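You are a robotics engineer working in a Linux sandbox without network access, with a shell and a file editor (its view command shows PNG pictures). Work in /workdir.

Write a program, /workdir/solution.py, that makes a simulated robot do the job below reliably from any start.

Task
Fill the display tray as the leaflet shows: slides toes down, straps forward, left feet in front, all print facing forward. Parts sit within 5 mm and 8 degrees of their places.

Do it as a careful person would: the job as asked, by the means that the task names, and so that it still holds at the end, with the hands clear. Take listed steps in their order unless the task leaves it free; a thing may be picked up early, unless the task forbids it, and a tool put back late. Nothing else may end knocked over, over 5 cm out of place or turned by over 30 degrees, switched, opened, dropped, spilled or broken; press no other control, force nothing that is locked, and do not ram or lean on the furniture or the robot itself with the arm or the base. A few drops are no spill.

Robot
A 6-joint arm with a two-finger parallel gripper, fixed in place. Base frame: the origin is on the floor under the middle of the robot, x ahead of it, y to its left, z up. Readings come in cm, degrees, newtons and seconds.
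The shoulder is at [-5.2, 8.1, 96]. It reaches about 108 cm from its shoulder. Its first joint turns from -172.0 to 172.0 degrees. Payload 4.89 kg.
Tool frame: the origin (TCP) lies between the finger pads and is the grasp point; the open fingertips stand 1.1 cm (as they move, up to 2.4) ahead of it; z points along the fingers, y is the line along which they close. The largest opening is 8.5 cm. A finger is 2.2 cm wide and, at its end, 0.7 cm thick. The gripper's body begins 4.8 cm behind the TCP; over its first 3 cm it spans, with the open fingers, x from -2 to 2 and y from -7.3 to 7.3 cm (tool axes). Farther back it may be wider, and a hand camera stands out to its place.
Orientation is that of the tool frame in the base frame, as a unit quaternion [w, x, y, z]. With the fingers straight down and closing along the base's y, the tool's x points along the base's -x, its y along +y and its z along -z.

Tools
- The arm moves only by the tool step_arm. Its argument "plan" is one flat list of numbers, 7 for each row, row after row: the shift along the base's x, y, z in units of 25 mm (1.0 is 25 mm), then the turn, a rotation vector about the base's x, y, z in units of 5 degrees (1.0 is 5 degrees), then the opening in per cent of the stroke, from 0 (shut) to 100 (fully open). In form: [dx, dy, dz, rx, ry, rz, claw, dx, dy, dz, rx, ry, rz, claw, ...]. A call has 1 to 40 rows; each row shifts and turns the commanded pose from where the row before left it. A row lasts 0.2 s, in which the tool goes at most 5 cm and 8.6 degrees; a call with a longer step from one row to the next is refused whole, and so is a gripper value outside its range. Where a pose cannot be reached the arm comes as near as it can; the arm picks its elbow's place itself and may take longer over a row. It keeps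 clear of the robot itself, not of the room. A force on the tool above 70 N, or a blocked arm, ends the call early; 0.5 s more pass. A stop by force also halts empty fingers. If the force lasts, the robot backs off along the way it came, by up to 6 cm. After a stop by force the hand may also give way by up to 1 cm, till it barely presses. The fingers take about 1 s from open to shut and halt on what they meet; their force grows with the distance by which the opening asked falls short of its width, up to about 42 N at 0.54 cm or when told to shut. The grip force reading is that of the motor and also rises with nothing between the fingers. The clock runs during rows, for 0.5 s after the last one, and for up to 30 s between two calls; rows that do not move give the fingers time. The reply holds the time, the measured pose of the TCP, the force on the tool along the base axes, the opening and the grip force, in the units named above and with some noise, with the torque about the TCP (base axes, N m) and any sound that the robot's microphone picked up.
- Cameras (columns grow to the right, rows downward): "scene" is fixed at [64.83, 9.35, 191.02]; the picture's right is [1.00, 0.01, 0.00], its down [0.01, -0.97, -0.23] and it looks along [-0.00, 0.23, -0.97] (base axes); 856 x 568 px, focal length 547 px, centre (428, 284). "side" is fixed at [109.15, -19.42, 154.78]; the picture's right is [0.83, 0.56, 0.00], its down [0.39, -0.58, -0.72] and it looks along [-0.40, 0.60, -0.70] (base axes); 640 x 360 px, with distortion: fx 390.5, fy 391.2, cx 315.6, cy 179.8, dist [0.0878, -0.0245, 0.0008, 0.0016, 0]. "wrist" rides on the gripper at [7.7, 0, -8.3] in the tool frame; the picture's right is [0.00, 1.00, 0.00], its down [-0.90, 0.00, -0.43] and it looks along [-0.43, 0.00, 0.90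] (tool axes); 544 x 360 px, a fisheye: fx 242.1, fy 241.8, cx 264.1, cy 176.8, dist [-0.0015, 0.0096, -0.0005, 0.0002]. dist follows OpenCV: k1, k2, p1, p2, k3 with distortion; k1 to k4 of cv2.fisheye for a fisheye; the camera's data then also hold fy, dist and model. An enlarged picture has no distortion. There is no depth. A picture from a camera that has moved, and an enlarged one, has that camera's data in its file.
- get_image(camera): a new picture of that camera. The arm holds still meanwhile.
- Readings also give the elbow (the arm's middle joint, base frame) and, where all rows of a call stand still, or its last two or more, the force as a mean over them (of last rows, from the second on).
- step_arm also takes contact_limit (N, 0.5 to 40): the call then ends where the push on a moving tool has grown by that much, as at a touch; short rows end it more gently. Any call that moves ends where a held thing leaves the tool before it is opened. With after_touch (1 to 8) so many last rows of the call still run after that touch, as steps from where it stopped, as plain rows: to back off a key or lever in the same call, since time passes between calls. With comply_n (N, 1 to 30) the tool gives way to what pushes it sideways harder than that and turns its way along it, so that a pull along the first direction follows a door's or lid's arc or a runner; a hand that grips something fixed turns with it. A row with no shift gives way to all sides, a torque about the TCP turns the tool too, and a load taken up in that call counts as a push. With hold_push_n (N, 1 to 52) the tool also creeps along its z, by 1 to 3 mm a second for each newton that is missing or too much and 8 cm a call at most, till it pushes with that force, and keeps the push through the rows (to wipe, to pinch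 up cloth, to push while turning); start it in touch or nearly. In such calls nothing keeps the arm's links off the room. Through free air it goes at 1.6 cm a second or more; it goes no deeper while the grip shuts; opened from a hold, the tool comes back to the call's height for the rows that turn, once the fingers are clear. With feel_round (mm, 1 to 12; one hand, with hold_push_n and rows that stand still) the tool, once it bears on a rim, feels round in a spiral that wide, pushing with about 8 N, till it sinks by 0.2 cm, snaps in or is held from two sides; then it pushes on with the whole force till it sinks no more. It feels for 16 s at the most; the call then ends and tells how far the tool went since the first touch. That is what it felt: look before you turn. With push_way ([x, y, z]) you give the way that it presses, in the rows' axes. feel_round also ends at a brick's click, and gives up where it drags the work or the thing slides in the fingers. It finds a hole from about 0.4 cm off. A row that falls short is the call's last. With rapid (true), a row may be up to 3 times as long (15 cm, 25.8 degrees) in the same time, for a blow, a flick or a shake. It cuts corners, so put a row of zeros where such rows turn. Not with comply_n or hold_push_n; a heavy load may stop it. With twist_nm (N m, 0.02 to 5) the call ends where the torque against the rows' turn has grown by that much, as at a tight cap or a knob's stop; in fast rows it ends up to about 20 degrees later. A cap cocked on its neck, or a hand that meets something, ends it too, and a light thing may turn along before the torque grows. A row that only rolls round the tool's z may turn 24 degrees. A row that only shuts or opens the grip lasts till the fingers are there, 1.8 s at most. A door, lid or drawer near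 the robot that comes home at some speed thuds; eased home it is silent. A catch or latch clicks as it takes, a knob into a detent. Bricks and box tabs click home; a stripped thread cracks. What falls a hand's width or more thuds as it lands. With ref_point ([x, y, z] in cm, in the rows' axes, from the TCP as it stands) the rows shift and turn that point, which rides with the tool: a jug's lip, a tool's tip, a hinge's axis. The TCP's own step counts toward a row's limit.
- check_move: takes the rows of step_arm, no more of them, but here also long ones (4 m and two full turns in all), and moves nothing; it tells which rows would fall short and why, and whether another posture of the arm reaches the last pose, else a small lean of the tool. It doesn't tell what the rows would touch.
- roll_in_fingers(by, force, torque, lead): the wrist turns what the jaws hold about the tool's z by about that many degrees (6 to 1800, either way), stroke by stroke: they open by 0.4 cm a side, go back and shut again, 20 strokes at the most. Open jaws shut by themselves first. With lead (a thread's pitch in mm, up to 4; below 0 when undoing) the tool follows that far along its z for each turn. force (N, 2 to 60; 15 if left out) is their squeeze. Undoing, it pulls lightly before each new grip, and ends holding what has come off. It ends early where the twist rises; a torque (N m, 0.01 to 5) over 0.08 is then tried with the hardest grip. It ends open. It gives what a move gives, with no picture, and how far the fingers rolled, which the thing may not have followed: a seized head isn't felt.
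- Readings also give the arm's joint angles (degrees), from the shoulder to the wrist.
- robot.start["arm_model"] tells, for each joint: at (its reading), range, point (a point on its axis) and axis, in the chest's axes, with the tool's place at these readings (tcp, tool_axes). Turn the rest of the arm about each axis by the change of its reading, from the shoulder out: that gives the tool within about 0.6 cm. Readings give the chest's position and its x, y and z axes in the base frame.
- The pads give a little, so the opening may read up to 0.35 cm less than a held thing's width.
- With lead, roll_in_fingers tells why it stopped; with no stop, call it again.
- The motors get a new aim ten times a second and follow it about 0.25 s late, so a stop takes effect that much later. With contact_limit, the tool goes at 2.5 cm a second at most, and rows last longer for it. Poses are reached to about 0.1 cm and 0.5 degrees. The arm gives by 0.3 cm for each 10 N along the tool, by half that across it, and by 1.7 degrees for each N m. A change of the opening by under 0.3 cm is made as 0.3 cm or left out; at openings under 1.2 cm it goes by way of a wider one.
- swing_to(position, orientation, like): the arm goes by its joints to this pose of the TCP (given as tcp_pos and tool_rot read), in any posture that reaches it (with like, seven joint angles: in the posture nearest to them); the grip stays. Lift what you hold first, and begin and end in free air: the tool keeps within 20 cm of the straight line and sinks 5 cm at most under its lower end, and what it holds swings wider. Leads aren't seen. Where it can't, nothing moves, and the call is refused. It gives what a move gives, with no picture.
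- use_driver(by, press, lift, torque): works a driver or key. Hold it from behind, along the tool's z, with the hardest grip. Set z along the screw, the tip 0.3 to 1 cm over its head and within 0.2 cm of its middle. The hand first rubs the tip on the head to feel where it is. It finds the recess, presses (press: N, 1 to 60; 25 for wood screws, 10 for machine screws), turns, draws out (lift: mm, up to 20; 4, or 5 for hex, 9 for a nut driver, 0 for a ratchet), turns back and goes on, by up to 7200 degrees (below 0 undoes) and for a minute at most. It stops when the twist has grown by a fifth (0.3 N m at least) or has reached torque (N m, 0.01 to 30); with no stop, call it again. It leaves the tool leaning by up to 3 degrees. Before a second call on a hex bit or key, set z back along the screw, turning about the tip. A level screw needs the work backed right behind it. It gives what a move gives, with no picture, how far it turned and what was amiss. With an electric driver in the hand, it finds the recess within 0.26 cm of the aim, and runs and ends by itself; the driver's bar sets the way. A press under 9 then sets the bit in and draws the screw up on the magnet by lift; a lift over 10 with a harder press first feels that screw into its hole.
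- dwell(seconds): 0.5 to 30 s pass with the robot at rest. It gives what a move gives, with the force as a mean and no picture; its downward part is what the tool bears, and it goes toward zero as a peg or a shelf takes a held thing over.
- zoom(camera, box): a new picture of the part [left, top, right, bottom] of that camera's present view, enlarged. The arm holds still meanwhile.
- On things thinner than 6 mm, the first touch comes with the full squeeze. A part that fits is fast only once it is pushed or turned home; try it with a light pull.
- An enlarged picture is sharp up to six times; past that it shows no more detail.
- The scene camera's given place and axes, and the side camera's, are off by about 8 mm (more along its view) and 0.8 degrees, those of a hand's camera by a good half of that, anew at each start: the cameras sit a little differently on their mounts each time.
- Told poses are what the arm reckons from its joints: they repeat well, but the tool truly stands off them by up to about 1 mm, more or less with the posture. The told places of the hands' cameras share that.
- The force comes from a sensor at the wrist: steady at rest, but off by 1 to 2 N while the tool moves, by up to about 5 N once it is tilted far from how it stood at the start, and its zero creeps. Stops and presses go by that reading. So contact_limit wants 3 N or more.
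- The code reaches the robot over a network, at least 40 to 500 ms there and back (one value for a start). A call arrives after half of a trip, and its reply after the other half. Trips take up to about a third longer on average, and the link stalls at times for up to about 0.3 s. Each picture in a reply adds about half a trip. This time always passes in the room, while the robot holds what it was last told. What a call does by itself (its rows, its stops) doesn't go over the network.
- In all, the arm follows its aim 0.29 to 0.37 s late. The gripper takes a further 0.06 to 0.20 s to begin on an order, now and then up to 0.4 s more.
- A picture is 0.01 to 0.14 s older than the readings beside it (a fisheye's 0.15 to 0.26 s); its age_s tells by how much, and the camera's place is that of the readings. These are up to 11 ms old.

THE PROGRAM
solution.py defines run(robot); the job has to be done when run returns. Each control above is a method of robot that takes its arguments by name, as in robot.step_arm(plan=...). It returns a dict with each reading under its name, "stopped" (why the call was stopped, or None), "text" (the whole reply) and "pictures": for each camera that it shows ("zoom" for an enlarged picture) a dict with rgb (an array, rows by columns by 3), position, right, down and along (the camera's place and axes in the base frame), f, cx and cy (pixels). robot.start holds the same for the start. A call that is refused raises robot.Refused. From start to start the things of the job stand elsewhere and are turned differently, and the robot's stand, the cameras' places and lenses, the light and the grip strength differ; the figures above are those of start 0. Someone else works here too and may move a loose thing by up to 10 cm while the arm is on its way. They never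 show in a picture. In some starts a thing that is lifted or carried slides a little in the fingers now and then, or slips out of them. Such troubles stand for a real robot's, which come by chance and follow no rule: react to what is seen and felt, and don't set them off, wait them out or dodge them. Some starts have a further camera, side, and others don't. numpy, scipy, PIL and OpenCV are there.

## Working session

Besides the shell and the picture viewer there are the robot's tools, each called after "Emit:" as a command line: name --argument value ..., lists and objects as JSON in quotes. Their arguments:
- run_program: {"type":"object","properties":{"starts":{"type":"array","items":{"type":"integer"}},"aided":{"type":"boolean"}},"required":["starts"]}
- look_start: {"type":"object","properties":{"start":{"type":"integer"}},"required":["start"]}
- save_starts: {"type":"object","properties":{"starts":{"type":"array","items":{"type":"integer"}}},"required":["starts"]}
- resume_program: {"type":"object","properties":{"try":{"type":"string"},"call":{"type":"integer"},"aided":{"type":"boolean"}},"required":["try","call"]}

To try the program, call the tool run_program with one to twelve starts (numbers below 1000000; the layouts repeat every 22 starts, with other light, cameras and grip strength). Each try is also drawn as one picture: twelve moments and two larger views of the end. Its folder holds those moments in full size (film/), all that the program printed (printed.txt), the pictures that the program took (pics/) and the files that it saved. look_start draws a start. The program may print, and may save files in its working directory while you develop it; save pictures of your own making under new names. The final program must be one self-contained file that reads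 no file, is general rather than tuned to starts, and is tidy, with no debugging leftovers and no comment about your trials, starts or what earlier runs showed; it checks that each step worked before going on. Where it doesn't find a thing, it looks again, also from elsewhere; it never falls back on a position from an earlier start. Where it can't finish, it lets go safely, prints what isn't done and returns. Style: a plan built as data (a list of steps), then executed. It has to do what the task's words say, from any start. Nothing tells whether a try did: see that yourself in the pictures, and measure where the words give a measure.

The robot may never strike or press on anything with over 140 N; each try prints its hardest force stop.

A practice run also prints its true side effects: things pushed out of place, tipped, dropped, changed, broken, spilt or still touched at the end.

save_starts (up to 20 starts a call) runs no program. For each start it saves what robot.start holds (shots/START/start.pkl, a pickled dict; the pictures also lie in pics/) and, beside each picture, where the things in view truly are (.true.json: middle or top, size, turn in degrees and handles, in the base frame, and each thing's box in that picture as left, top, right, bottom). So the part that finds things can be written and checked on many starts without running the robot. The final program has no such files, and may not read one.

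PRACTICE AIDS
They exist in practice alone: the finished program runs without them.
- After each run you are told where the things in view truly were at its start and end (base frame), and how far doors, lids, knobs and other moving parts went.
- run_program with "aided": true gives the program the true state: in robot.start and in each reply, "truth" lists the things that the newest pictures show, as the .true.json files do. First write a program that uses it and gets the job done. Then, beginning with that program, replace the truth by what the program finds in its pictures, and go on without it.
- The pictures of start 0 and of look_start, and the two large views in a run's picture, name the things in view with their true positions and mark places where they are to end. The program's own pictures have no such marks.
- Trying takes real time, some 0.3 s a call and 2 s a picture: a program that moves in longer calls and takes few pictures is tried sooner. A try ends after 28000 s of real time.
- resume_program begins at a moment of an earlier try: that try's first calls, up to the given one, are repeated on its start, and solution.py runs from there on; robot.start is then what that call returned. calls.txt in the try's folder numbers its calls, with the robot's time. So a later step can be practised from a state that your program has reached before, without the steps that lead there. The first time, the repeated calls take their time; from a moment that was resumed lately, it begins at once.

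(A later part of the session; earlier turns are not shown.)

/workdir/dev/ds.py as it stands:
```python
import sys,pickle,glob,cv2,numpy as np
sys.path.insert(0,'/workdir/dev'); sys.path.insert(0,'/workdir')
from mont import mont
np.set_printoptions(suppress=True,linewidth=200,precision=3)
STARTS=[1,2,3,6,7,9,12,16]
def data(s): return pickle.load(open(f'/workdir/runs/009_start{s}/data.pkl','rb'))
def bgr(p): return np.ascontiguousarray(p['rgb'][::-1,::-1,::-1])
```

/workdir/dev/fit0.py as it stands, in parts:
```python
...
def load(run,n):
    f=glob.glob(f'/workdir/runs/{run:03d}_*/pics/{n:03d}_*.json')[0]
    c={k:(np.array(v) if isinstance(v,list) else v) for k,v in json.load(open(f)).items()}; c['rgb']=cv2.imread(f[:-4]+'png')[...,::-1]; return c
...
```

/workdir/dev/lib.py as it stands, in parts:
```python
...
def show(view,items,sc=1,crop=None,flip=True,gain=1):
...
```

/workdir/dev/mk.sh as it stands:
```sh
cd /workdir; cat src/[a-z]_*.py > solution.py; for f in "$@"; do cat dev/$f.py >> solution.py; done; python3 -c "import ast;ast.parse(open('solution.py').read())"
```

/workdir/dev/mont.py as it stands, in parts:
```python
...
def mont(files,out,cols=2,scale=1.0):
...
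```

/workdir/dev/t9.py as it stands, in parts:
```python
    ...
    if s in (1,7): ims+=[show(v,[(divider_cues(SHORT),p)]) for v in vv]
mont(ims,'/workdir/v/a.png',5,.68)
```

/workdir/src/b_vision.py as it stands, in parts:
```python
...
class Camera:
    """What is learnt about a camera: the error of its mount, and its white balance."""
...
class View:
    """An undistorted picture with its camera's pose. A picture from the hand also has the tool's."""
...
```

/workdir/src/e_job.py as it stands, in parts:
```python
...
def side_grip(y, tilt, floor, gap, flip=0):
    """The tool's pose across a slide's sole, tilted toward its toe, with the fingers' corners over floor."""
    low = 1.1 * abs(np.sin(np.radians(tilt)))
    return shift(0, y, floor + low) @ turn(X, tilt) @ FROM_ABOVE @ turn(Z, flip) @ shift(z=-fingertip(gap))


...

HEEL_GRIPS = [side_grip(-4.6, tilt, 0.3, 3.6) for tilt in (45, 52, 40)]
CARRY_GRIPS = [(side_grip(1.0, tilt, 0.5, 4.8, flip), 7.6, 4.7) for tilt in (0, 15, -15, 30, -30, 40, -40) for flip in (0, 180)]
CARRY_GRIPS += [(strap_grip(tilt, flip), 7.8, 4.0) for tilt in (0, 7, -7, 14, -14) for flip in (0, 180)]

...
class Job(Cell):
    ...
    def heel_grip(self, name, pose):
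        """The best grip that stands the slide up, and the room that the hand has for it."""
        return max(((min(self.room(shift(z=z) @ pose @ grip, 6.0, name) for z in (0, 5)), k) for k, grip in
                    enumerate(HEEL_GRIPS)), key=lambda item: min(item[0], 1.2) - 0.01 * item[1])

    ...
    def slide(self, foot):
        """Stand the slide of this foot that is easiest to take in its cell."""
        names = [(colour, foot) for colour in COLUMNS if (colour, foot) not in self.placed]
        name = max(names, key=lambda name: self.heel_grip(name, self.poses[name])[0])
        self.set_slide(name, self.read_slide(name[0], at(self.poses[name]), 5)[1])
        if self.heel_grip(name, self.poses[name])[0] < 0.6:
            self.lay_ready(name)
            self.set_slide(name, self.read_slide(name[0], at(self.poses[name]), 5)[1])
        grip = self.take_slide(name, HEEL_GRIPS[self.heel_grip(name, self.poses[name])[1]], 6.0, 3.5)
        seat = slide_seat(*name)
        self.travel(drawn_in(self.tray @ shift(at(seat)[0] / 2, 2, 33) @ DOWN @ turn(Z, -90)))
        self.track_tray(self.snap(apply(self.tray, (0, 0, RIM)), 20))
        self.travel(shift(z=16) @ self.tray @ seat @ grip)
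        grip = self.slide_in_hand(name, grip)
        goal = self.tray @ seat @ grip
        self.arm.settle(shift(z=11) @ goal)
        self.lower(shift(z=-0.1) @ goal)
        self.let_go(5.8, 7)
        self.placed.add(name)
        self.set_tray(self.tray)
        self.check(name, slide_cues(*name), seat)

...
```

View /workdir/runs/010_start1/film.png

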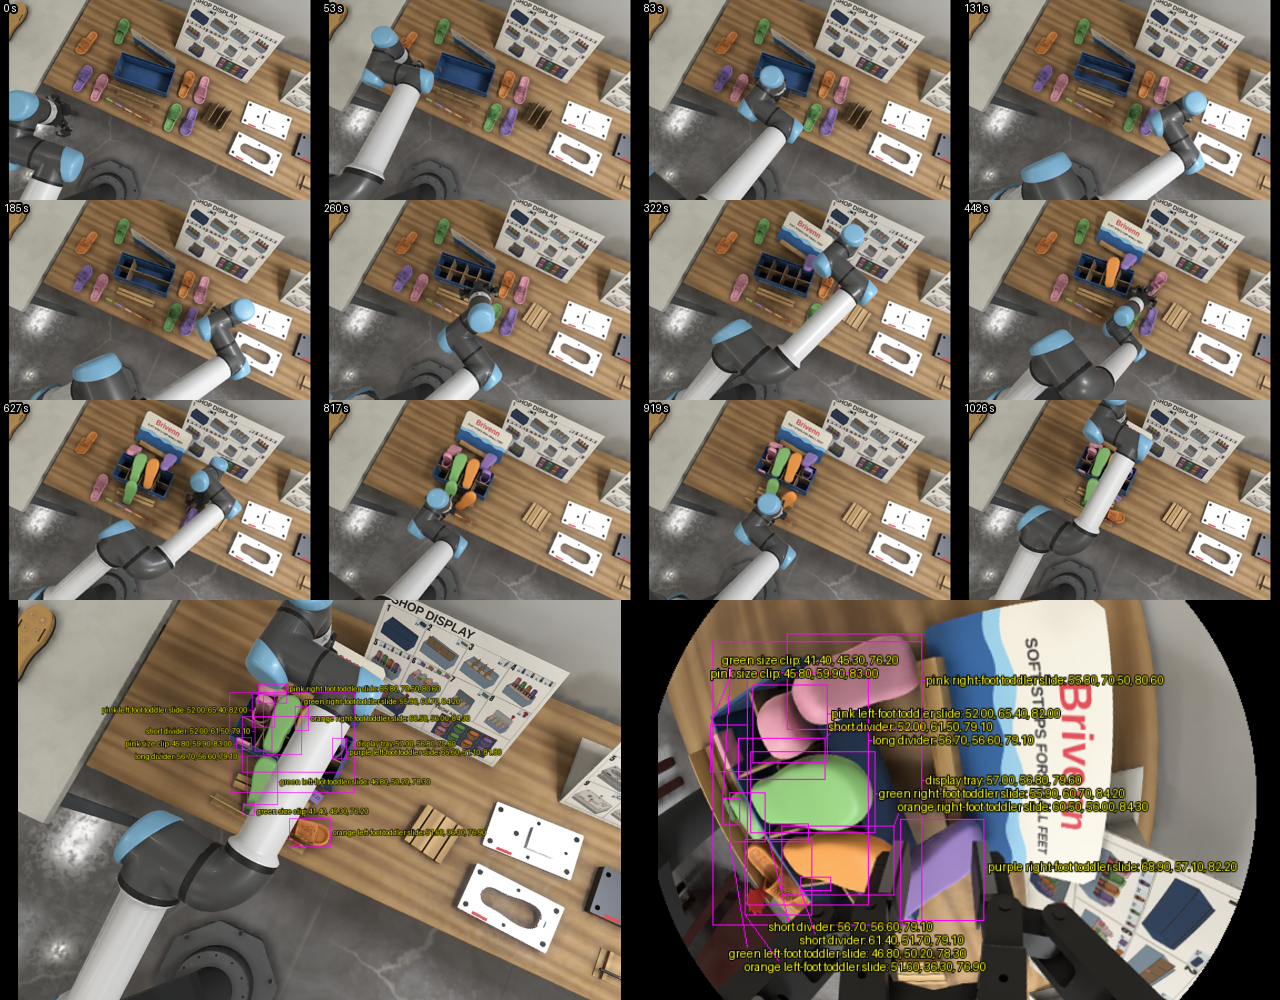

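```bash
cd /workdir && cut -c1-170 runs/010_start5/log.txt
```

```text
[0 0s] STEP find_tray ()
[1 0s]   scan scan<find_tray blue [(0.67, [48.9, 55.1], -47)]
[11 24s]   scan scan<find_tray blue [(0.65, [47.8, 54.1], -47)]
[11 24s] STEP survey ()
[17 36s]   scan scan<survey red [(1.18, [55.3, 69.5], -65)]
[17 36s]   scan scan<survey line [(0.6, [40.1, 46.3], 129)]
[17 36s]   scan scan<survey line [(0.39, [75.2, 21.7], 18)]
[17 36s]   scan scan<survey red [(1.14, [43.6, 33.9], -47)]
[17 36s]   scan scan<survey pink [(0.92, [73.2, 37.7], 132), (0.85, [26.2, 60.6], 138)]
[17 36s]   scan scan<survey green [(0.85, [38.7, 81.0], 144), (0.81, [54.2, 31.9], 132)]
[17 36s]   scan scan<survey orange [(0.88, [17.9, 78.3], 138), (0.76, [66.2, 44.3], 132)]
[17 36s]   scan scan<survey purple [(0.94, [60.6, 25.3], 138), (0.86, [18.9, 64.4], 138)]
[19 50s]   scan scan<read_slide orange [(0.98, [17.7, 78.4], 140)]
[19 50s]   fit fit<<genexpr> [9] [ 0.1  -0.22  0.    0.    0.   -2.3 ] 0.47
[19 50s]   fit fit<<genexpr> [9] [ 0.19 -0.03  0.    0.    0.    0.16] 0.22
[19 50s]   fit fit<read_slide [9] [-0.    0.01  0.    0.    0.   -0.26] 0.46
[21 53s]   scan scan<read_slide purple [(0.91, [18.9, 64.8], 135)]
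[21 53s]   fit fit<<genexpr> [10] [0.02 0.09 0.   0.   0.   2.02] 0.2
[21 53s]   fit fit<<genexpr> [10] [ 0.08 -0.54  0.    0.    0.   -2.22] 0.6
[21 53s]   fit fit<read_slide [10] [-0.01 -0.04  0.    0.    0.   -0.34] 0.7
[23 56s]   scan scan<read_slide pink [(0.91, [26.2, 61.0], 135)]
[23 56s]   fit fit<<genexpr> [11] [-0.05 -0.21  0.    0.    0.   -1.1 ] 0.17
[23 56s]   fit fit<<genexpr> [11] [ 0.14 -0.31  0.    0.    0.   -1.15] 0.41
[23 56s]   fit fit<read_slide [11] [-0.09 -0.05  0.    0.    0.    0.94] 0.46
[25 59s]   scan scan<read_slide green [(0.91, [38.9, 81.2], 145)]
[25 59s]   fit fit<<genexpr> [12] [ 0.12 -0.11  0.    0.    0.    0.94] 0.17
[25 59s]   fit fit<<genexpr> [12] [ 0.12 -0.42  0.    0.    0.   -1.41] 0.52
[25 59s]   fit fit<read_slide [12] [-0.   -0.    0.    0.    0.   -0.03] 0.52
[27 64s]   scan scan<read_slide orange [(0.89, [66.2, 44.3], 135)]
[27 64s]   fit fit<<genexpr> [13] [-0.05  0.01  0.    0.    0.    2.04] 0.22
[27 64s]   fit fit<<genexpr> [13] [ 0.06 -0.54  0.    0.    0.   -4.07] 0.63
[27 64s]   fit fit<read_slide [13] [ 0.   -0.    0.    0.    0.    0.01] 0.62
[29 68s]   scan scan<read_slide green [(0.91, [54.4, 32.1], 130)]
[29 68s]   fit fit<<genexpr> [14] [0.14 0.15 0.   0.   0.   1.54] 0.21
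[29 68s]   fit fit<<genexpr> [14] [ 0.19 -0.25  0.    0.    0.   -0.72] 0.5
[29 68s]   fit fit<read_slide [14] [-0.11 -0.02  0.    0.    0.    0.94] 0.47
[31 71s]   scan scan<read_slide pink [(0.98, [73.2, 37.7], 135)]
[31 71s]   fit fit<<genexpr> [15] [-0.01 -0.19  0.    0.    0.   -0.09] 0.44
[31 71s]   fit fit<<genexpr> [15] [ 0.11  0.15  0.    0.    0.   -3.75] 0.22
[31 71s]   fit fit<read_slide [15] [ 0.    0.    0.    0.    0.   -0.02] 0.44
[33 75s]   scan scan<read_slide purple [(0.98, [60.8, 25.1], 140)]
[33 75s]   fit fit<<genexpr> [16] [ 0.08 -0.23  0.    0.    0.   -0.72] 0.66
[33 75s]   fit fit<<genexpr> [16] [-0.19 -0.04  0.    0.    0.   -2.95] 0.26
[33 75s]   fit fit<read_slide [16] [-0.05  0.18  0.    0.    0.    1.41] 0.79
[33 75s] STEP long_divider ()
[37 82s]   scan scan<long_divider line [(0.71, [39.9, 46.5], -51)]
[37 82s]   fit fit<long_divider [17, 18] [-0.    0.03  0.    0.    0.   -0.15] 0.86
[39 87s]   fit fit<pinch [19] [-0.    0.08  0.    0.    0.   -0.04] 0.89
[40 91s]   lower g<pinch left 0.02 F [1.3 0.4 0.5] w 2.53
[41 93s]   grip g<pinch 0.0 -> 0.29
[44 98s]    truth long divider [ 47.6  54.2  91.1 -47.    0. ]
[44 98s]   fit fit<track_tray [20] [-0.25 -0.01  0.    0.    0.   -0.08] 0.74
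[44 98s]   fit fit<track_tray [20] [0.02 0.04 0.   0.   0.   0.09] 0.73
[49 110s]   lower g<insert left 0.16 F [0.1 0.2 3.2] w 0.29
[50 112s]   grip g<let_go 2.0 -> 2.0
[53 118s]    truth long divider [ 47.4  54.6  79.1 -47.    0. ]
[55 123s]   fit fit<track_tray [21, 22] [ 0.04  0.03  0.    0.    0.   -0.  ] 0.4
[55 123s]   fit fit<track_tray [21, 22] [-0.05 -0.02  0.    0.    0.   -0.01] 0.63
[55 123s]   fit fit<check [21, 22] [-0.08  0.02  0.07  0.63 -0.18 -0.21] 0.72
[55 123s] STEP short_divider (1, -6.8)
[59 135s]   scan scan<short_divider line [(0.56, [74.0, 25.0], 18)]
[59 135s]   fit fit<short_divider [23, 24] [0.11 0.03 0.   0.   0.   0.29] 0.94
[61 138s]   fit fit<pinch [25] [-0.03  0.05  0.    0.    0.    0.02] 0.92
[62 141s]   lower g<pinch left 0.19 F [0.6 0.1 0.3] w 1.79
[63 143s]   grip g<pinch 0.0 -> 0.29
[67 151s]   fit fit<track_tray [26] [0.12 0.2  0.   0.   0.   0.12] 0.28
[67 151s]   fit fit<track_tray [26] [-0.08 -0.18  0.    0.    0.   -0.08] 0.63
[72 164s]    STOP stopped in row 23: the force on the tool changed by as much as was ask [0.4, 0.2, 1.5]
[72 164s]   lower g<insert left 0.28 F [0.4 0.2 1.5] w 0.29
[73 165s]   grip g<let_go 2.0 -> 2.0
[76 169s]    truth display tray [ 47.7  54.8  79.6 -47.    0. ]
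[78 174s]   fit fit<track_tray [27, 28] [ 0.02  0.07  0.    0.    0.   -0.16] 0.4
[78 174s]   fit fit<track_tray [27, 28] [-0.08 -0.02  0.    0.    0.    0.01] 0.66
[78 174s]   fit fit<check [27, 28] [ 0.05 -0.04  0.1   0.11  0.38  0.2 ] 0.61
[78 174s] STEP short_divider (0, 0)
[82 186s]   scan scan<short_divider line [(0.61, [75.2, 21.7], 18)]
[82 186s]   fit fit<short_divider [29, 30] [0.07 0.07 0.   0.   0.   0.29] 0.85
[84 189s]   fit fit<pinch [31] [-0.02  0.03  0.    0.    0.    0.03] 0.9
[85 192s]   lower g<pinch left 0.02 F [0.3 0.3 0.7] w 1.76
[86 194s]   grip g<pinch 0.0 -> 0.29
[90 201s]   fit fit<track_tray [32] [0.11 0.12 0.   0.   0.   0.3 ] 0.35
[90 201s]   fit fit<track_tray [32] [-0.1  -0.1   0.    0.    0.   -0.27] 0.49
[95 214s]    STOP stopped in row 24: the force on the tool changed by as much as was ask [0.2, 0.8, 1.6]
[95 214s]   lower g<insert left 0.14 F [0.2 0.8 1.6] w 0.29
[96 216s]   grip g<let_go 2.0 -> 2.0
[101 224s]   fit fit<track_tray [33, 34] [ 0.05 -0.04  0.    0.    0.   -0.06] 0.44
[101 224s]   fit fit<track_tray [33, 34] [-0.03 -0.01  0.    0.    0.    0.  ] 0.66
[101 224s]   fit fit<check [33, 34] [-0.01 -0.09  0.08 -0.43  0.42 -0.34] 0.59
[101 224s] STEP short_divider (-1, 6.8)
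[105 237s]   scan scan<short_divider line [(0.41, [76.3, 18.4], 18)]
[105 237s]   fit fit<short_divider [35, 36] [0.03 0.03 0.   0.   0.   0.02] 0.88
[107 240s]   fit fit<pinch [37] [-0.01  0.    0.    0.    0.    0.12] 0.75
[108 243s]   lower g<pinch left 0.03 F [0.2 0.9 0.9] w 1.76
[109 245s]   grip g<pinch 0.0 -> 0.29
[113 252s]   fit fit<track_tray [38] [0.2  0.18 0.   0.   0.   0.73] 0.34
[113 252s]   fit fit<track_tray [38] [-0.11 -0.17  0.    0.    0.   -0.67] 0.48
[118 265s]    STOP stopped in row 24: the force on the tool changed by as much as was ask [0.1, 0.4, 1.4]
[118 265s]   lower g<insert left 0.16 F [0.1 0.4 1.4] w 0.29
[119 267s]   grip g<let_go 2.0 -> 2.0
[124 275s]   fit fit<track_tray [39, 40] [-0.16 -0.05  0.    0.    0.   -0.11] 0.44
[124 275s]   fit fit<track_tray [39, 40] [ 0.07 -0.01  0.    0.    0.    0.01] 0.55
[124 275s]   fit fit<check [39, 40] [ 0.03 -0.13  0.07 -0.73  0.04  0.15] 0.58
[124 275s] STEP slide ('right',)
[126 281s]   scan scan<read_slide purple [(0.91, [18.8, 64.6], 135)]
[126 281s]   fit fit<<genexpr> [41] [ 0.03 -0.12  0.    0.    0.   -0.74] 0.17
[126 281s]   fit fit<<genexpr> [41] [ 0.01 -0.25  0.    0.    0.   -2.11] 0.63
[126 281s]   fit fit<read_slide [41] [-0.01 -0.01  0.    0.    0.   -0.12] 0.7
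[128 290s]   fit fit<take_slide [42] [ 0.04  0.11  0.    0.    0.   -0.1 ] 0.73
[129 293s]   lower g<take_slide left -0.02 F [0.5 3.  1.8] w 6.05
[130 296s]    STOP stopped in row 3: the held thing left the tool; the commanded pose is  [0.4, 2.1, 1.0]
[130 296s]   grip g<take_slide 3.5 -> 3.65
[131 298s]    STOP stopped in row 3: the held thing left the tool; the commanded pose is  [0.2, 1.4, 1.7]
[132 298s]    truth purple right-f [ 17.8  63.8  76.4 -48.    0. ]
[132 298s]   fit fit<slide_in_hand [43] [ 0.02 -0.34 -0.01  0.56 -0.01  0.01] 0.23
[134 307s]   fit fit<track_tray [44] [ 0.12 -0.01  0.    0.    0.   -0.01] 0.79
[134 307s]   fit fit<track_tray [44] [-0.04  0.07  0.    0.    0.    0.02] 0.5
[136 310s]   fit fit<slide_in_hand [45] [-0.  0.  0.  0.  0.  0.] 0.0
[141 323s]   lower g<slide left 0.11 F [0.3 2.4 2. ] w 3.55
[142 325s]   grip g<let_go 5.8 -> 5.84
[147 334s]   fit fit<track_tray [46, 47] [-0.18 -0.04  0.    0.    0.    0.12] 0.63
[147 334s]   fit fit<track_tray [46, 47] [ 0.1   0.04  0.    0.    0.   -0.17] 0.65
[147 334s]   fit fit<check [46, 47] [ 0.  0.  0.  0. -0. -0.] 0.0
[147 334s] STEP slide ('right',)
[149 339s]   scan scan<read_slide orange [(0.9, [66.3, 44.3], 135)]
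[149 339s]   fit fit<<genexpr> [48] [0.11 0.06 0.   0.   0.   1.67] 0.16
[149 339s]   fit fit<<genexpr> [48] [-0.03 -0.58  0.    0.    0.   -4.15] 0.6
[149 339s]   fit fit<read_slide [48] [ 0.   -0.    0.    0.    0.    0.01] 0.6
[151 344s]   fit fit<take_slide [49] [0.19 0.09 0.   0.   0.   0.79] 0.44
[152 348s]   lower g<take_slide left 0.02 F [0.6 0.4 1.5] w 7.84
[153 351s]   grip g<take_slide 4.0 -> 4.08
[155 352s]    truth orange right-f [ 65.7  43.9  82.5 -48.    1. ]
[155 352s]   fit fit<slide_in_hand [50] [ 0.2  -0.22 -0.18 -0.91  0.16 -0.62] 0.3
[157 359s]    truth orange right-f [ 20.6  69.8  81.5 -41.    2. ]
[157 359s]   fit fit<slide_in_hand [51] [ 0.11 -0.   -0.12 -1.06  0.13 -0.85] 0.23
[158 362s]    STOP stopped in row 6: the held thing left the tool; the commanded pose is  [1.4, 0.7, 2.5]
[158 362s]   lower g<lay_ready left 2.29 F [1.4 0.7 2.5] w 3.07
[159 364s]   grip g<let_go 7.8 -> 7.76
[162 368s]    truth orange right-f [ 20.4  70.1  78.6 -26.   25. ]
[162 368s]    truth purple right-f [ 17.6  63.6  76.4 -48.    0. ]
[162 368s]   scan scan<read_slide orange [(0.92, [20.5, 69.6], 145)]
[162 368s]   fit fit<<genexpr> [52] [-0.19  0.38  0.    0.    0.   -2.69] 0.25
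[162 368s]   fit fit<<genexpr> [52] [ 0.21 -0.13  0.    0.    0.    4.17] 0.44
[162 368s] TROUBLE ('no orange slide lies there',) _tinit<read_slide
[162 368s] END cpu 17
```

```bash
cd /workdir && grep -n -A60 "STEP slide" runs/010_start1/log.txt | grep -v "genexpr\|track_tray\|read_slide" | cut -c1-150 | head -90; ls runs/010_start1/pics | tr '\n' ' ' | cut -c1-1500
```

```text
102:[124 260s] STEP slide ('right',)
107-[128 274s]   fit fit<take_slide [42] [-0.05  0.02  0.    0.    0.    0.13] 0.89
108-[129 278s]   lower g<take_slide left -0.10 F [ 0.  -0.7  0.6] w 5.99
109-[130 280s]   grip g<take_slide 3.5 -> 3.59
110-[132 281s]    truth purple right-f [ 24.9  66.2  79.4 -48.   34. ]
111-[132 281s]   fit fit<slide_in_hand [43] [-0.06  0.31 -0.04 -0.21 -0.06  0.5 ] 0.27
112-[134 290s]    truth purple right-f [ 61.1  53.9  99.5 140.  110. ]
115-[136 293s]    truth purple right-f [ 66.5  52.4  97.4 139.  119. ]
116-[136 293s]   fit fit<slide_in_hand [45] [-0.15  0.34 -0.01 -0.78 -0.13  0.41] 0.25
117-[141 306s]   lower g<slide left -0.22 F [-0.1 -1.2  0.4] w 3.59
118-[142 308s]   grip g<let_go 5.8 -> 5.81
119-[145 313s]    truth purple right-f [ 69.1  55.6  82.1 140.  140. ]
122-[147 317s]   fit fit<check [46, 47] [-0.07 -0.04 -0.06  0.47 -0.09 -0.44] 0.04
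123:[147 317s] STEP slide ('right',)
128-[151 327s]   fit fit<take_slide [49] [0.06 0.04 0.   0.   0.   0.57] 0.44
129-[152 331s]   lower g<take_slide left -0.20 F [ 0.2 -0.2  0.5] w 7.8
130-[153 333s]   grip g<take_slide 4.0 -> 4.24
131-[155 334s]    truth orange right-f [ 74.   44.4  82.3 -44.    1. ]
132-[155 334s]   fit fit<slide_in_hand [50] [ 0.05 -0.15 -0.11 -1.43  0.   -0.64] 0.31
133-[157 341s]    truth orange right-f [ 28.2  70.3  81.4 -47.    1. ]
134-[157 341s]   fit fit<slide_in_hand [51] [ 0.06 -0.13  0.01 -1.01  0.04 -0.76] 0.36
135-[158 344s]   lower g<lay_ready left -0.07 F [ 0.4 -0.2  2.2] w 4.16
136-[159 346s]   grip g<let_go 7.8 -> 7.8
137-[162 351s]    truth orange right-f [ 28.2  70.3  76.4 -47.    0. ]
142-[164 359s]   fit fit<take_slide [53] [ 0.01 -0.02  0.    0.    0.   -0.04] 0.48
143-[165 363s]   lower g<take_slide left -0.16 F [ 0.2 -0.5  0.4] w 5.99
144-[166 365s]   grip g<take_slide 3.5 -> 3.59
145-[168 366s]    truth orange right-f [ 28.2  70.3  79.4 -47.   34. ]
146-[168 366s]   fit fit<slide_in_hand [54] [ 0.04  0.29 -0.06  0.2  -0.03 -0.06] 0.24
147-[170 375s]    truth orange right-f [ 58.   55.6  99.5 140.  104. ]
150-[172 378s]    truth orange right-f [ 61.1  56.6  97.2 139.  118. ]
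151-[172 378s]   fit fit<slide_in_hand [56] [-0.12  0.39 -0.02 -0.4  -0.15 -0.14] 0.23
152-[177 390s]   lower g<slide left -0.01 F [-0.9 -1.6  3.4] w 3.65
153-[178 392s]   grip g<let_go 5.8 -> 5.83
154-[181 397s]    truth display tray [ 55.3  55.   79.6 -41.    0. ]
155-[181 397s]    truth long divider [ 55.1  54.7  79.1 -41.    0. ]
156-[181 397s]    truth orange right-f [ 59.2  54.   84.3 146.  158. ]
157-[181 397s]    truth purple right-f [ 68.4  56.6  81.6 134.  140. ]
160-[183 401s]   fit fit<check [57, 58] [ 0.01 -0.08 -0.13 -0.47 -0.07 -0.47] 0.03
161:[183 401s] STEP slide ('right',)
166-[187 409s]   fit fit<take_slide [60] [-0.13 -0.02  0.    0.    0.   -0.08] 0.52
167-[188 412s]   lower g<take_slide left -0.16 F [ 0.8 -0.5  0. ] w 7.59
168-[189 415s]   grip g<take_slide 4.7 -> 4.83
169-[191 416s]    truth pink right-foo [ 80.7  39.1  82.4 140.    0. ]
170-[191 416s]   fit fit<slide_in_hand [61] [-0.06 -0.19 -0.02 -0.43 -0.    0.84] 0.28
171-[193 423s]    truth pink right-foo [ 79.1  43.   81.3 -60.    0. ]
172-[193 423s]   fit fit<slide_in_hand [62] [-0.07 -0.22 -0.02 -0.16 -0.02  0.6 ] 0.25
173-[194 426s]   lower g<lay_ready left -0.17 F [ 0.5 -0.1  0.7] w 4.83
174-[195 428s]   grip g<let_go 7.6 -> 7.59
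175-[198 436s]    truth pink right-foo [ 79.2  43.   76.4 -60.    0. ]
180-[200 444s]   fit fit<take_slide [64] [-0.02 -0.    0.    0.    0.    0.2 ] 0.56
181-[201 448s]   lower g<take_slide left -0.11 F [1.  0.1 0.5] w 5.99
182-[202 450s]   grip g<take_slide 3.5 -> 3.59
183-[204 451s]    truth pink right-foo [ 79.2  43.   79.4 -61.   34. ]
184-[204 451s]   fit fit<slide_in_hand [65] [ 0.05  0.19 -0.06 -0.12  0.02 -0.41] 0.19
185-[207 462s]    truth pink right-foo [ 53.4  60.3  99.5 138.  113. ]
188-[209 465s]    truth pink right-foo [ 50.8  65.1  97.3 138.  117. ]
189-[209 465s]   fit fit<slide_in_hand [67] [-0.17  0.28 -0.1   0.8  -0.22  1.35] 0.33
190-[214 477s]   lower g<slide left -0.18 F [ 0.2 -0.8  1.4] w 3.59
191-[215 479s]   grip g<let_go 5.8 -> 5.81
192-[218 484s]    truth display tray [ 55.1  54.8  79.6 -41.    0. ]
193-[218 484s]    truth long divider [ 54.9  54.4  79.1 -41.    0. ]
194-[218 484s]    truth pink right-foo [ 53.2  68.1  80.2 138.  122. ]
197-[220 488s]   fit fit<check [68, 69] [-0.03 -0.13 -0.12  1.02 -0.11 -0.1 ] 0.02
198:[220 488s] STEP slide ('right',)
203-[224 495s]   fit fit<take_slide [71] [-0.12 -0.04  0.    0.    0.   -0.92] 0.7
204-[225 498s]   lower g<take_slide left -0.25 F [ 0.  -0.3 -0.1] w 7.59
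205-[226 500s]   grip g<take_slide 4.7 -> 4.83
206-[228 502s]    truth green right-fo [ 52.3  84.3  82.4 -37.    0. ]
207-[228 502s]   fit fit<slide_in_hand [72] [-0.12  0.05 -0.16 -0.55 -0.02  0.58] 0.37
208-[230 505s]    truth green right-fo [ 42.9  78.8  81.3 -56.    0. ]
209-[230 505s]   fit fit<slide_in_hand [73] [-0.14  0.02 -0.22 -1.37 -0.04  1.18] 0.45
210-[231 508s]   lower g<lay_ready left -0.21 F [ 0.7 -0.2  0.7] w 4.81
211-[232 510s]   grip g<let_go 7.6 -> 7.59
212-[235 514s]    truth green right-fo [ 42.9  78.8  76.4 -56.    0. ]
217-[237 522s]   fit fit<take_slide [75] [ 0.05  0.09  0.    0.    0.   -0.5 ] 0.61
218-[238 526s]   lower g<take_slide left -0.37 F [0.5 0.1 1.3] w 5.99
219-[239 528s]   grip g<take_slide 3.5 -> 3.65
220-[241 529s]    truth green right-fo [ 42.9  78.8  79.4 -55.   34. ]
221-[241 529s]   fit fit<slide_in_hand [76] [ 0.03  0.34 -0.04 -0.3  -0.02 -0.02] 0.24
222-[243 538s]    truth green right-fo [ 54.9  56.9  99.5 139.  103. ]
225-[245 541s]    truth green right-fo [ 55.4  60.3  97.1 138.  116. ]
226-[245 541s]   fit fit<slide_in_hand [78] [-0.08  0.27 -0.15 -0.02 -0.11  0.63] 0.33
227-[250 554s]    STOP stopped in row 23: the force on the tool changed by as much as was ask [-0.3, -0.5, 0.2]
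228-[250 554s]   lower g<slide left 0.03 F [-0.3 -0.5  0.2] w 3.65
229-[251 556s]   grip g<let_go 5.8 -> 5.81
230-[254 560s]    truth display tray [ 54.7  54.6  79.6 -44.    0. ]
231-[254 560s]    truth long divider [ 54.6  54.4  79.2 -44.    1. ]
232-[254 560s]    truth pink right-foo [ 55.3  70.2  80.7 137.  113. ]
233-[254 560s]    truth green right-fo [ 53.7  58.2  84.2 141.  157. ]
000_scene.json 000_scene.png 000_side.json 000_side.png 000_wrist.json 000_wrist.png 001_zoom.json 001_zoom.png 003_zoom.json 003_zoom.png 006_zoom.json 006_zoom.png 008_zoom.json 008_zoom.png 011_zoom.json 011_zoom.png 014_zoom.json 014_zoom.png 016_zoom.json 016_zoom.png 019_zoom.json 019_zoom.png 021_zoom.json 021_zoom.png 024_zoom.json 024_zoom.png 026_zoom.json 026_zoom.png 029_zoom.json 029_zoom.png 031_zoom.json 031_zoom.png 034_zoom.json 034_zoom.png 036_zoom.json 036_zoom.png 039_zoom.json 039_zoom.png 041_zoom.json 041_zoom.png 044_zoom.json 044_zoom.png 046_zoom.json 046_zoom.png 049_zoom.json 049_zoom.png 055_zoom.json 055_zoom.png 067_zoom.json 067_zoom.png 069_zoom.json 069_zoom.png 072_zoom.json 072_zoom.png 074_zoom.json 074_zoom.png 077_zoom.json 077_zoom.png 084_zoom.json 084_zoom.png 095_zoom.json 095_zoom.png 098_zoom.json 098_zoom.png 100_zoom.json 100_zoom.png 103_zoom.json 103_zoom.png 105_zoom.json 105_zoom.png 112_zoom.json 112_zoom.png 123_zoom.json 123_zoom.png 125_zoom.json 125_zoom.png 128_zoom.json 128_zoom.png 130_zoom.json 130_zoom.png 132_zoom.json 132_zoom.png 139_zoom.json 139_zoom.png 149_zoom.json 149_zoom.png 152_zoom.json 152_zoom.png 154_zoom.json 154_zoom.png 157_zoom.json 157_zoom.png 161_zoom.json 161_zoom.png 164_zoom.json 164_zoom.png 166_zoom.json 166_zoom.png 176_zoom.json 176_zoom.png 178_zoom.json 178_zoom.png 180_zoom.json 180_zoom.png 183_zoom.json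 183_zoom.png 187_zoom.json 187_zoom.png 190_zoom.json 190_zoom.png 195_zoom.js
```

```bash
cd /workdir && ls runs/010_start1/pics/*_zoom.png | wc -l; python3 -c "
import pickle;d=pickle.load(open('runs/010_start1/dev.pkl','rb'));print(len(d['views']))"; head -12 runs/010_start1/calls.txt | cut -c1-150; du -sh runs/010_start1; df -h /workdir | tail -1; cat dev/mont.py; grep -v "genexpr\|track_tray\|read_slide" runs/010_start1/log.txt | grep -A100 "STEP clip" | cut -c1-150 | head -40
```

```text
144
144
1 0.2 s zoom
2 4.6 s step_arm
3 4.8 s zoom
4 7.4 s step_arm
5 7.6 s zoom
6 11.8 s step_arm
7 12.0 s zoom
8 15.4 s step_arm
9 15.7 s zoom
10 23.3 s step_arm
11 23.5 s zoom
12 27.7 s step_arm
78M	runs/010_start1
/dev/vda        252G  2.1G   80G   3% /
import sys,cv2,numpy as np
def mont(files,out,cols=2,scale=1.0):
    ims=[cv2.imread(f) if isinstance(f,str) else f for f in files]
    h=max(i.shape[0] for i in ims);w=max(i.shape[1] for i in ims)
    rows=(len(ims)+cols-1)//cols
    M=np.zeros((rows*h,cols*w,3),np.uint8)
    for k,i in enumerate(ims):
        M[k//cols*h:k//cols*h+i.shape[0],k%cols*w:k%cols*w+i.shape[1]]=i
    if scale!=1: M=cv2.resize(M,None,fx=scale,fy=scale,interpolation=cv2.INTER_AREA if scale<1 else cv2.INTER_CUBIC)
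    cv2.imwrite(out,M)
if __name__=='__main__':
    mont(sys.argv[4:],sys.argv[1],int(sys.argv[2]),float(sys.argv[3]))
[362 798s] STEP clip ('pink',)
[364 802s]   scan scan<clip pink [(0.99, [42.2, 41.7], -38)]
[366 808s]   scan scan<clip pink [(0.93, [42.0, 41.8], -47)]
[366 808s]   fit fit<clip [113, 114] [ 0.19 -0.04  0.    0.    0.   -2.05] 0.86
[368 814s]   fit fit<pinch [115] [ 0.02 -0.03  0.    0.    0.    0.09] 0.83
[369 818s]   lower g<pinch left -0.08 F [ 0.4 -0.4  0.7] w 2.35
[370 820s]   grip g<pinch 0.0 -> 0.73
[373 824s]    truth pink size clip [ 43.3  57.7  87.2 -45.    0. ]
[373 824s]   fit fit<clip [116] [-0.01 -0.02  0.11  0.   -0.06  0.  ] 0.87
[379 832s]   lower g<clip left -0.02 F [-0.2  0.1  0.5] w 0.73
[384 840s]   lower g<clip left 0.02 F [0.3 0.2 1.6] w 0.73
[385 842s]   grip g<let_go 1.6 -> 1.65
[388 848s]    truth pink left-foot [ 49.4  63.4  82.  135.   83. ]
[388 848s]    truth pink size clip [ 43.4  57.5  83.  -45.    0. ]
[388 848s]    truth purple left-fo [ 63.8  49.3  82.  136.   85. ]
[390 852s]   fit fit<check [118, 119] [ 0.07  0.17  0.02 -3.5  -0.64 -0.32] 0.86
[390 852s] STEP clip ('green',)
[392 855s]   scan scan<clip green [(1.0, [35.1, 50.3], -50)]
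[394 860s]   scan scan<clip green [(0.95, [34.9, 50.1], -50)]
[394 860s]   fit fit<clip [120, 121] [ 0.21 -0.03  0.    0.    0.    0.55] 0.59
[396 866s]   fit fit<pinch [122] [-0.03 -0.06  0.    0.    0.    0.19] 0.87
[397 870s]   lower g<pinch left -0.12 F [0.7 0.4 0.7] w 2.35
[398 872s]   grip g<pinch 0.0 -> 0.73
[401 876s]    truth green left-foo [ 46.1  49.7  79.4 132.  132. ]
[401 876s]    truth green size cli [ 48.2  52.8  87.4 -45.    1. ]
[401 876s]   fit fit<clip [123] [-0.07 -0.   -0.04  0.    0.6   0.  ] 0.17
[407 884s]    STOP stopped in row 2: the force on the tool changed by as much as was aske [-1.3, -1.8, 4.4]
[407 884s]   lower g<clip left 0.94 F [-1.3 -1.8  4.4] w 0.76
[412 892s]    STOP stopped in row 2: the force on the tool changed by as much as was aske [0.1, 0.3, 0.9]
[412 892s]   lower g<clip left 0.92 F [0.1 0.3 0.9] w 0.73
[413 894s]   grip g<let_go 1.6 -> 1.65
[416 899s]    truth display tray [ 57.   56.8  79.6 -46.    0. ]
[416 899s]    truth long divider [ 56.7  56.6  79.1 -46.    0. ]
[416 899s]    truth pink left-foot [ 52.   65.4  82.  133.   83. ]
[416 899s]    truth pink right-foo [ 55.9  70.5  80.6 139.  115. ]
[416 899s]    truth pink size clip [ 45.8  59.9  83.  -46.    0. ]
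[416 899s]    truth green left-foo [ 46.8  50.2  78.3 135.  143. ]
[416 899s]    truth green right-fo [ 55.9  60.7  84.2 134.  160. ]
[416 899s]    truth green size cli [ 41.4  45.4  76.3 -24.   49. ]
[416 899s]    truth orange right-f [ 60.5  56.   84.3 137.  158. ]
```

```bash
cd /workdir && cat > dev/rv.py <<'EOF'
# usage: rv.py RUN START cols scale crop k k k ...   (views, with the overlays of the last fit using them)
exec(open('/workdir/dev/lib.py').read())
import pickle
from mont import mont
def load(run,start):
    d=f'/workdir/runs/{int(run):03d}_start{start}'
    D=pickle.load(open(d+'/dev.pkl','rb')); fs=sorted(glob.glob(d+'/pics/*_zoom.png'),key=lambda f:int(f.split('/')[-1].split('_')[0]))
    fs=fs[len(fs)-len(D['views']):]
    cam=Camera(*D['cam'][:2]); sc=Camera(*D['cam'][2:])
    def view(k):
        m=D['views'][k]; pic=dict(m['pic'],rgb=cv2.imread(fs[k])[...,::-1])
        v=View(pic,sc) if m['tool'] is None else View(pic,cam,m['tool'],m['gap']); v.m=m; return v
    return D,view
if __name__=='__main__':
    run,start,cols,sc,crop=sys.argv[1:6]; D,view=load(run,start); ims=[]
    for a in sys.argv[6:]:
        plain=a.endswith('p'); k=int(a.rstrip('p')); v=view(k); items=[]; last={}
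        for f in D['fits']:
            if k in f['views']: last[f['who']]=f
        for f in ([] if plain else last.values()):
            items.append((lambda eye,f=f:f['marks'][f['views'].index(k)],v.tool@f['pose'] if f['held'] else f['pose']))
        im=show(v,items,float(sc),int(crop) if items else None); cv2.putText(im,f"{k} n{v.m['n']}",(5,20),0,0.6,(0,255,255),2); ims.append(im)
    mont(ims,'/workdir/v/a.png',int(cols))
EOF
python3 - <<'EOF'
import re
p='/workdir/src/e_job.py'; s=open(p).read()
s=s.replace("self.heel_grip(name, self.poses[name])[1]], 6.0, 3.5)","self.heel_grip(name, self.poses[name])[1]], 6.0, 0)")
s=s.replace("side_grip(-4.6, tilt, 0.3, 3.6)","side_grip(-4.6, tilt, 0.3, 2.6)")
s=s.replace("(side_grip(1.0, tilt, 0.5, 4.8, flip), 7.6, 4.7)","(side_grip(1.0, tilt, 0.4, 3.6, flip), 7.6, 0)").replace("7.8, 4.0)","7.8, 0)")
open(p,'w').write(s)
EOF
sh dev/mk.sh wrap; python3 dev/rv.py 10 1 3 0.75 0 42 43 45 49 50 61
```

```text
(no output)
```

Emit:
run_program --starts '[5,1,3]' --aided true

```text
start 5: the program ran to its end; ended at 381 s after 165 calls; force stops 0; side effects: show block short is still touched; picture: runs/011_start5/film.png
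truly, at the start (base frame, cm): display tray middle [47.7, 54.5, 79.6], turned -47.0 degrees; long divider middle [39.9, 46.5, 79.2], turned -51.0 degrees; short divider middle [74.1, 25.0, 79.2], turned 18.0 degrees; short divider middle [75.2, 21.7, 79.2], turned 18.0 degrees; short divider middle [76.3, 18.4, 79.2], turned 18.0 degrees; pink left-foot toddler slide middle [26.1, 60.7, 76.4], turned -44.0 degrees; pink right-foot toddler slide middle [73.4, 37.7, 76.4], turned 134.0 degrees; pink size clip middle [35.5, 41.6, 77.1], turned -44.0 degrees; green left-foot toddler slide middle [54.4, 31.8, 76.4], turned -49.0 degrees; green right-foot toddler slide middle [38.6, 80.9, 76.4], turned -36.0 degrees; green size clip middle [27.6, 49.3, 77.1], turned -44.0 degrees; orange left-foot toddler slide middle [17.6, 78.5, 76.4], turned 139.0 degrees; orange right-foot toddler slide middle [65.9, 44.0, 76.4], turned -48.0 degrees; orange size clip middle [39.4, 37.8, 77.1], turned -44.0 degrees; purple left-foot toddler slide middle [60.8, 25.2, 76.4], turned 140.0 degrees; purple right-foot toddler slide middle [18.6, 64.5, 76.4], turned -47.0 degrees
truly, at the end (base frame, cm): display tray middle [47.7, 54.6, 79.6], turned -47.0 degrees; long divider middle [47.5, 54.3, 79.1], turned -47.0 degrees; short divider middle [42.8, 59.3, 79.1], turned 43.0 degrees; short divider middle [47.5, 54.3, 79.2], turned 43.0 degrees; short divider middle [52.2, 49.4, 79.1], turned 43.0 degrees; pink left-foot toddler slide middle [26.1, 60.7, 76.4], turned -44.0 degrees; pink right-foot toddler slide middle [73.4, 37.7, 76.4], turned 134.0 degrees; pink size clip middle [35.5, 41.6, 77.1], turned -44.0 degrees; green left-foot toddler slide middle [54.4, 31.8, 76.4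], turned -49.0 degrees; green right-foot toddler slide middle [38.6, 80.9, 76.4], turned -36.0 degrees; green size clip middle [27.6, 49.3, 77.1], turned -44.0 degrees; orange left-foot toddler slide middle [17.6, 78.5, 76.4], turned 139.0 degrees; orange right-foot toddler slide middle [87.4, 25.9, 76.4], turned -39.0 degrees; orange size clip middle [39.4, 37.8, 77.1], turned -44.0 degrees; purple left-foot toddler slide middle [60.8, 25.2, 76.4], turned 140.0 degrees; purple right-foot toddler slide middle [56.7, 48.8, 81.9], turned 133.0 degrees
Not done: slide ['right']: the fingers met something over the slide

start 1: the program ran to its end; ended at 142 s after 67 calls; force stops 0; side effects: show cross0 is still touched; picture: runs/011_start1/film.png
truly, at the start (base frame, cm): display tray middle [55.4, 55.3, 79.6], turned -40.0 degrees; long divider middle [47.4, 47.1, 79.2], turned -42.0 degrees; short divider middle [80.2, 26.5, 79.2], turned 35.0 degrees; short divider middle [82.3, 23.7, 79.2], turned 35.0 degrees; short divider middle [84.3, 20.8, 79.2], turned 35.0 degrees; pink left-foot toddler slide middle [31.5, 58.6, 76.4], turned -42.0 degrees; pink right-foot toddler slide middle [80.7, 39.0, 76.4], turned 141.0 degrees; pink size clip middle [42.2, 41.6, 77.1], turned -49.0 degrees; green left-foot toddler slide middle [61.4, 31.1, 76.4], turned -44.0 degrees; green right-foot toddler slide middle [52.2, 84.3, 76.4], turned -37.0 degrees; green size clip middle [34.9, 49.9, 77.1], turned -49.0 degrees; orange left-foot toddler slide middle [32.7, 84.6, 76.4], turned 123.0 degrees; orange right-foot toddler slide middle [74.2, 44.5, 76.4], turned -43.0 degrees; orange size clip middle [45.8, 37.5, 77.1], turned -49.0 degrees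; purple left-foot toddler slide middle [68.6, 26.2, 76.4], turned 136.0 degrees; purple right-foot toddler slide middle [25.0, 66.2, 76.4], turned -47.0 degrees
truly, at the end (base frame, cm): display tray middle [40.6, 69.3, 79.6], turned -48.0 degrees; long divider middle [40.5, 69.1, 84.4], turned -49.0 degrees; short divider middle [49.9, 59.4, 90.6], turned 49.0 degrees; short divider middle [82.3, 23.7, 79.2], turned 35.0 degrees; short divider middle [84.3, 20.8, 79.2], turned 35.0 degrees; pink left-foot toddler slide middle [31.3, 58.6, 76.4], turned -39.0 degrees; pink right-foot toddler slide middle [80.7, 39.0, 76.4], turned 141.0 degrees; pink size clip middle [42.2, 41.6, 77.1], turned -49.0 degrees; green left-foot toddler slide middle [61.4, 31.1, 76.4], turned -44.0 degrees; green right-foot toddler slide middle [52.2, 84.3, 76.4], turned -37.0 degrees; green size clip middle [34.9, 49.9, 77.1], turned -49.0 degrees; orange left-foot toddler slide middle [32.7, 84.6, 76.4], turned 123.0 degrees; orange right-foot toddler slide middle [74.2, 44.5, 76.4], turned -43.0 degrees; orange size clip middle [45.8, 37.5, 77.1], turned -49.0 degrees; purple left-foot toddler slide middle [68.6, 26.2, 76.4], turned 136.0 degrees; purple right-foot toddler slide middle [24.7, 66.2, 76.4], turned -45.0 degrees
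Not done: short_divider [1, -6.8]: the tray has moved

start 3: the program ran to its end; ended at 1051 s after 531 calls; force stops 0; side effects: none; picture: runs/011_start3/film.png
truly, at the start (base frame, cm): display tray middle [54.1, 61.0, 79.6], turned -47.0 degrees; long divider middle [45.0, 48.5, 79.2], turned -49.0 degrees; short divider middle [74.8, 23.1, 79.2], turned 26.0 degrees; short divider middle [76.4, 19.9, 79.2], turned 26.0 degrees; short divider middle [77.9, 16.8, 79.2], turned 26.0 degrees; pink left-foot toddler slide middle [30.9, 66.0, 76.4], turned -46.0 degrees; pink right-foot toddler slide middle [81.0, 38.6, 76.4], turned 127.0 degrees; pink size clip middle [38.4, 45.3, 77.1], turned -48.0 degrees; green left-foot toddler slide middle [59.3, 36.4, 76.4], turned -49.0 degrees; green right-foot toddler slide middle [44.1, 89.2, 76.4], turned -42.0 degrees; green size clip middle [31.1, 53.5, 77.1], turned -48.0 degrees; orange left-foot toddler slide middle [23.6, 86.8, 76.4], turned 160.0 degrees; orange right-foot toddler slide middle [72.6, 48.6, 76.4], turned -54.0 degrees; orange size clip middle [42.1, 41.1, 77.1], turned -48.0 degrees; purple left-foot toddler slide middle [65.1, 26.7, 76.4], turned 124.0 degrees; purple right-foot toddler slide middle [27.8, 75.3, 76.4], turned -39.0 degrees
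truly, at the end (base frame, cm): display tray middle [54.4, 61.2, 79.6], turned -46.0 degrees; long divider middle [54.2, 61.0, 79.2], turned -45.0 degrees; short divider middle [49.3, 65.8, 79.2], turned 43.0 degrees; short divider middle [54.1, 61.0, 79.1], turned 44.0 degrees; short divider middle [58.9, 56.1, 79.1], turned 44.0 degrees; pink left-foot toddler slide middle [45.2, 66.2, 81.9], turned 134.0 degrees; pink right-foot toddler slide middle [49.1, 70.3, 81.9], turned 135.0 degrees; pink size clip middle [43.0, 64.3, 83.0], turned -45.0 degrees; green left-foot toddler slide middle [49.4, 61.7, 81.9], turned 134.0 degrees; green right-foot toddler slide middle [54.1, 65.3, 81.9], turned 135.0 degrees; green size clip middle [47.8, 59.4, 83.0], turned -45.0 degrees; orange left-foot toddler slide middle [54.8, 56.5, 81.9], turned 134.0 degrees; orange right-foot toddler slide middle [58.7, 60.5, 81.9], turned 134.0 degrees; orange size clip middle [52.5, 54.6, 83.0], turned -45.0 degrees; purple left-foot toddler slide middle [59.2, 52.0, 82.0], turned 135.0 degrees; purple right-foot toddler slide middle [63.3, 55.7, 81.9], turned 135.0 degrees
```

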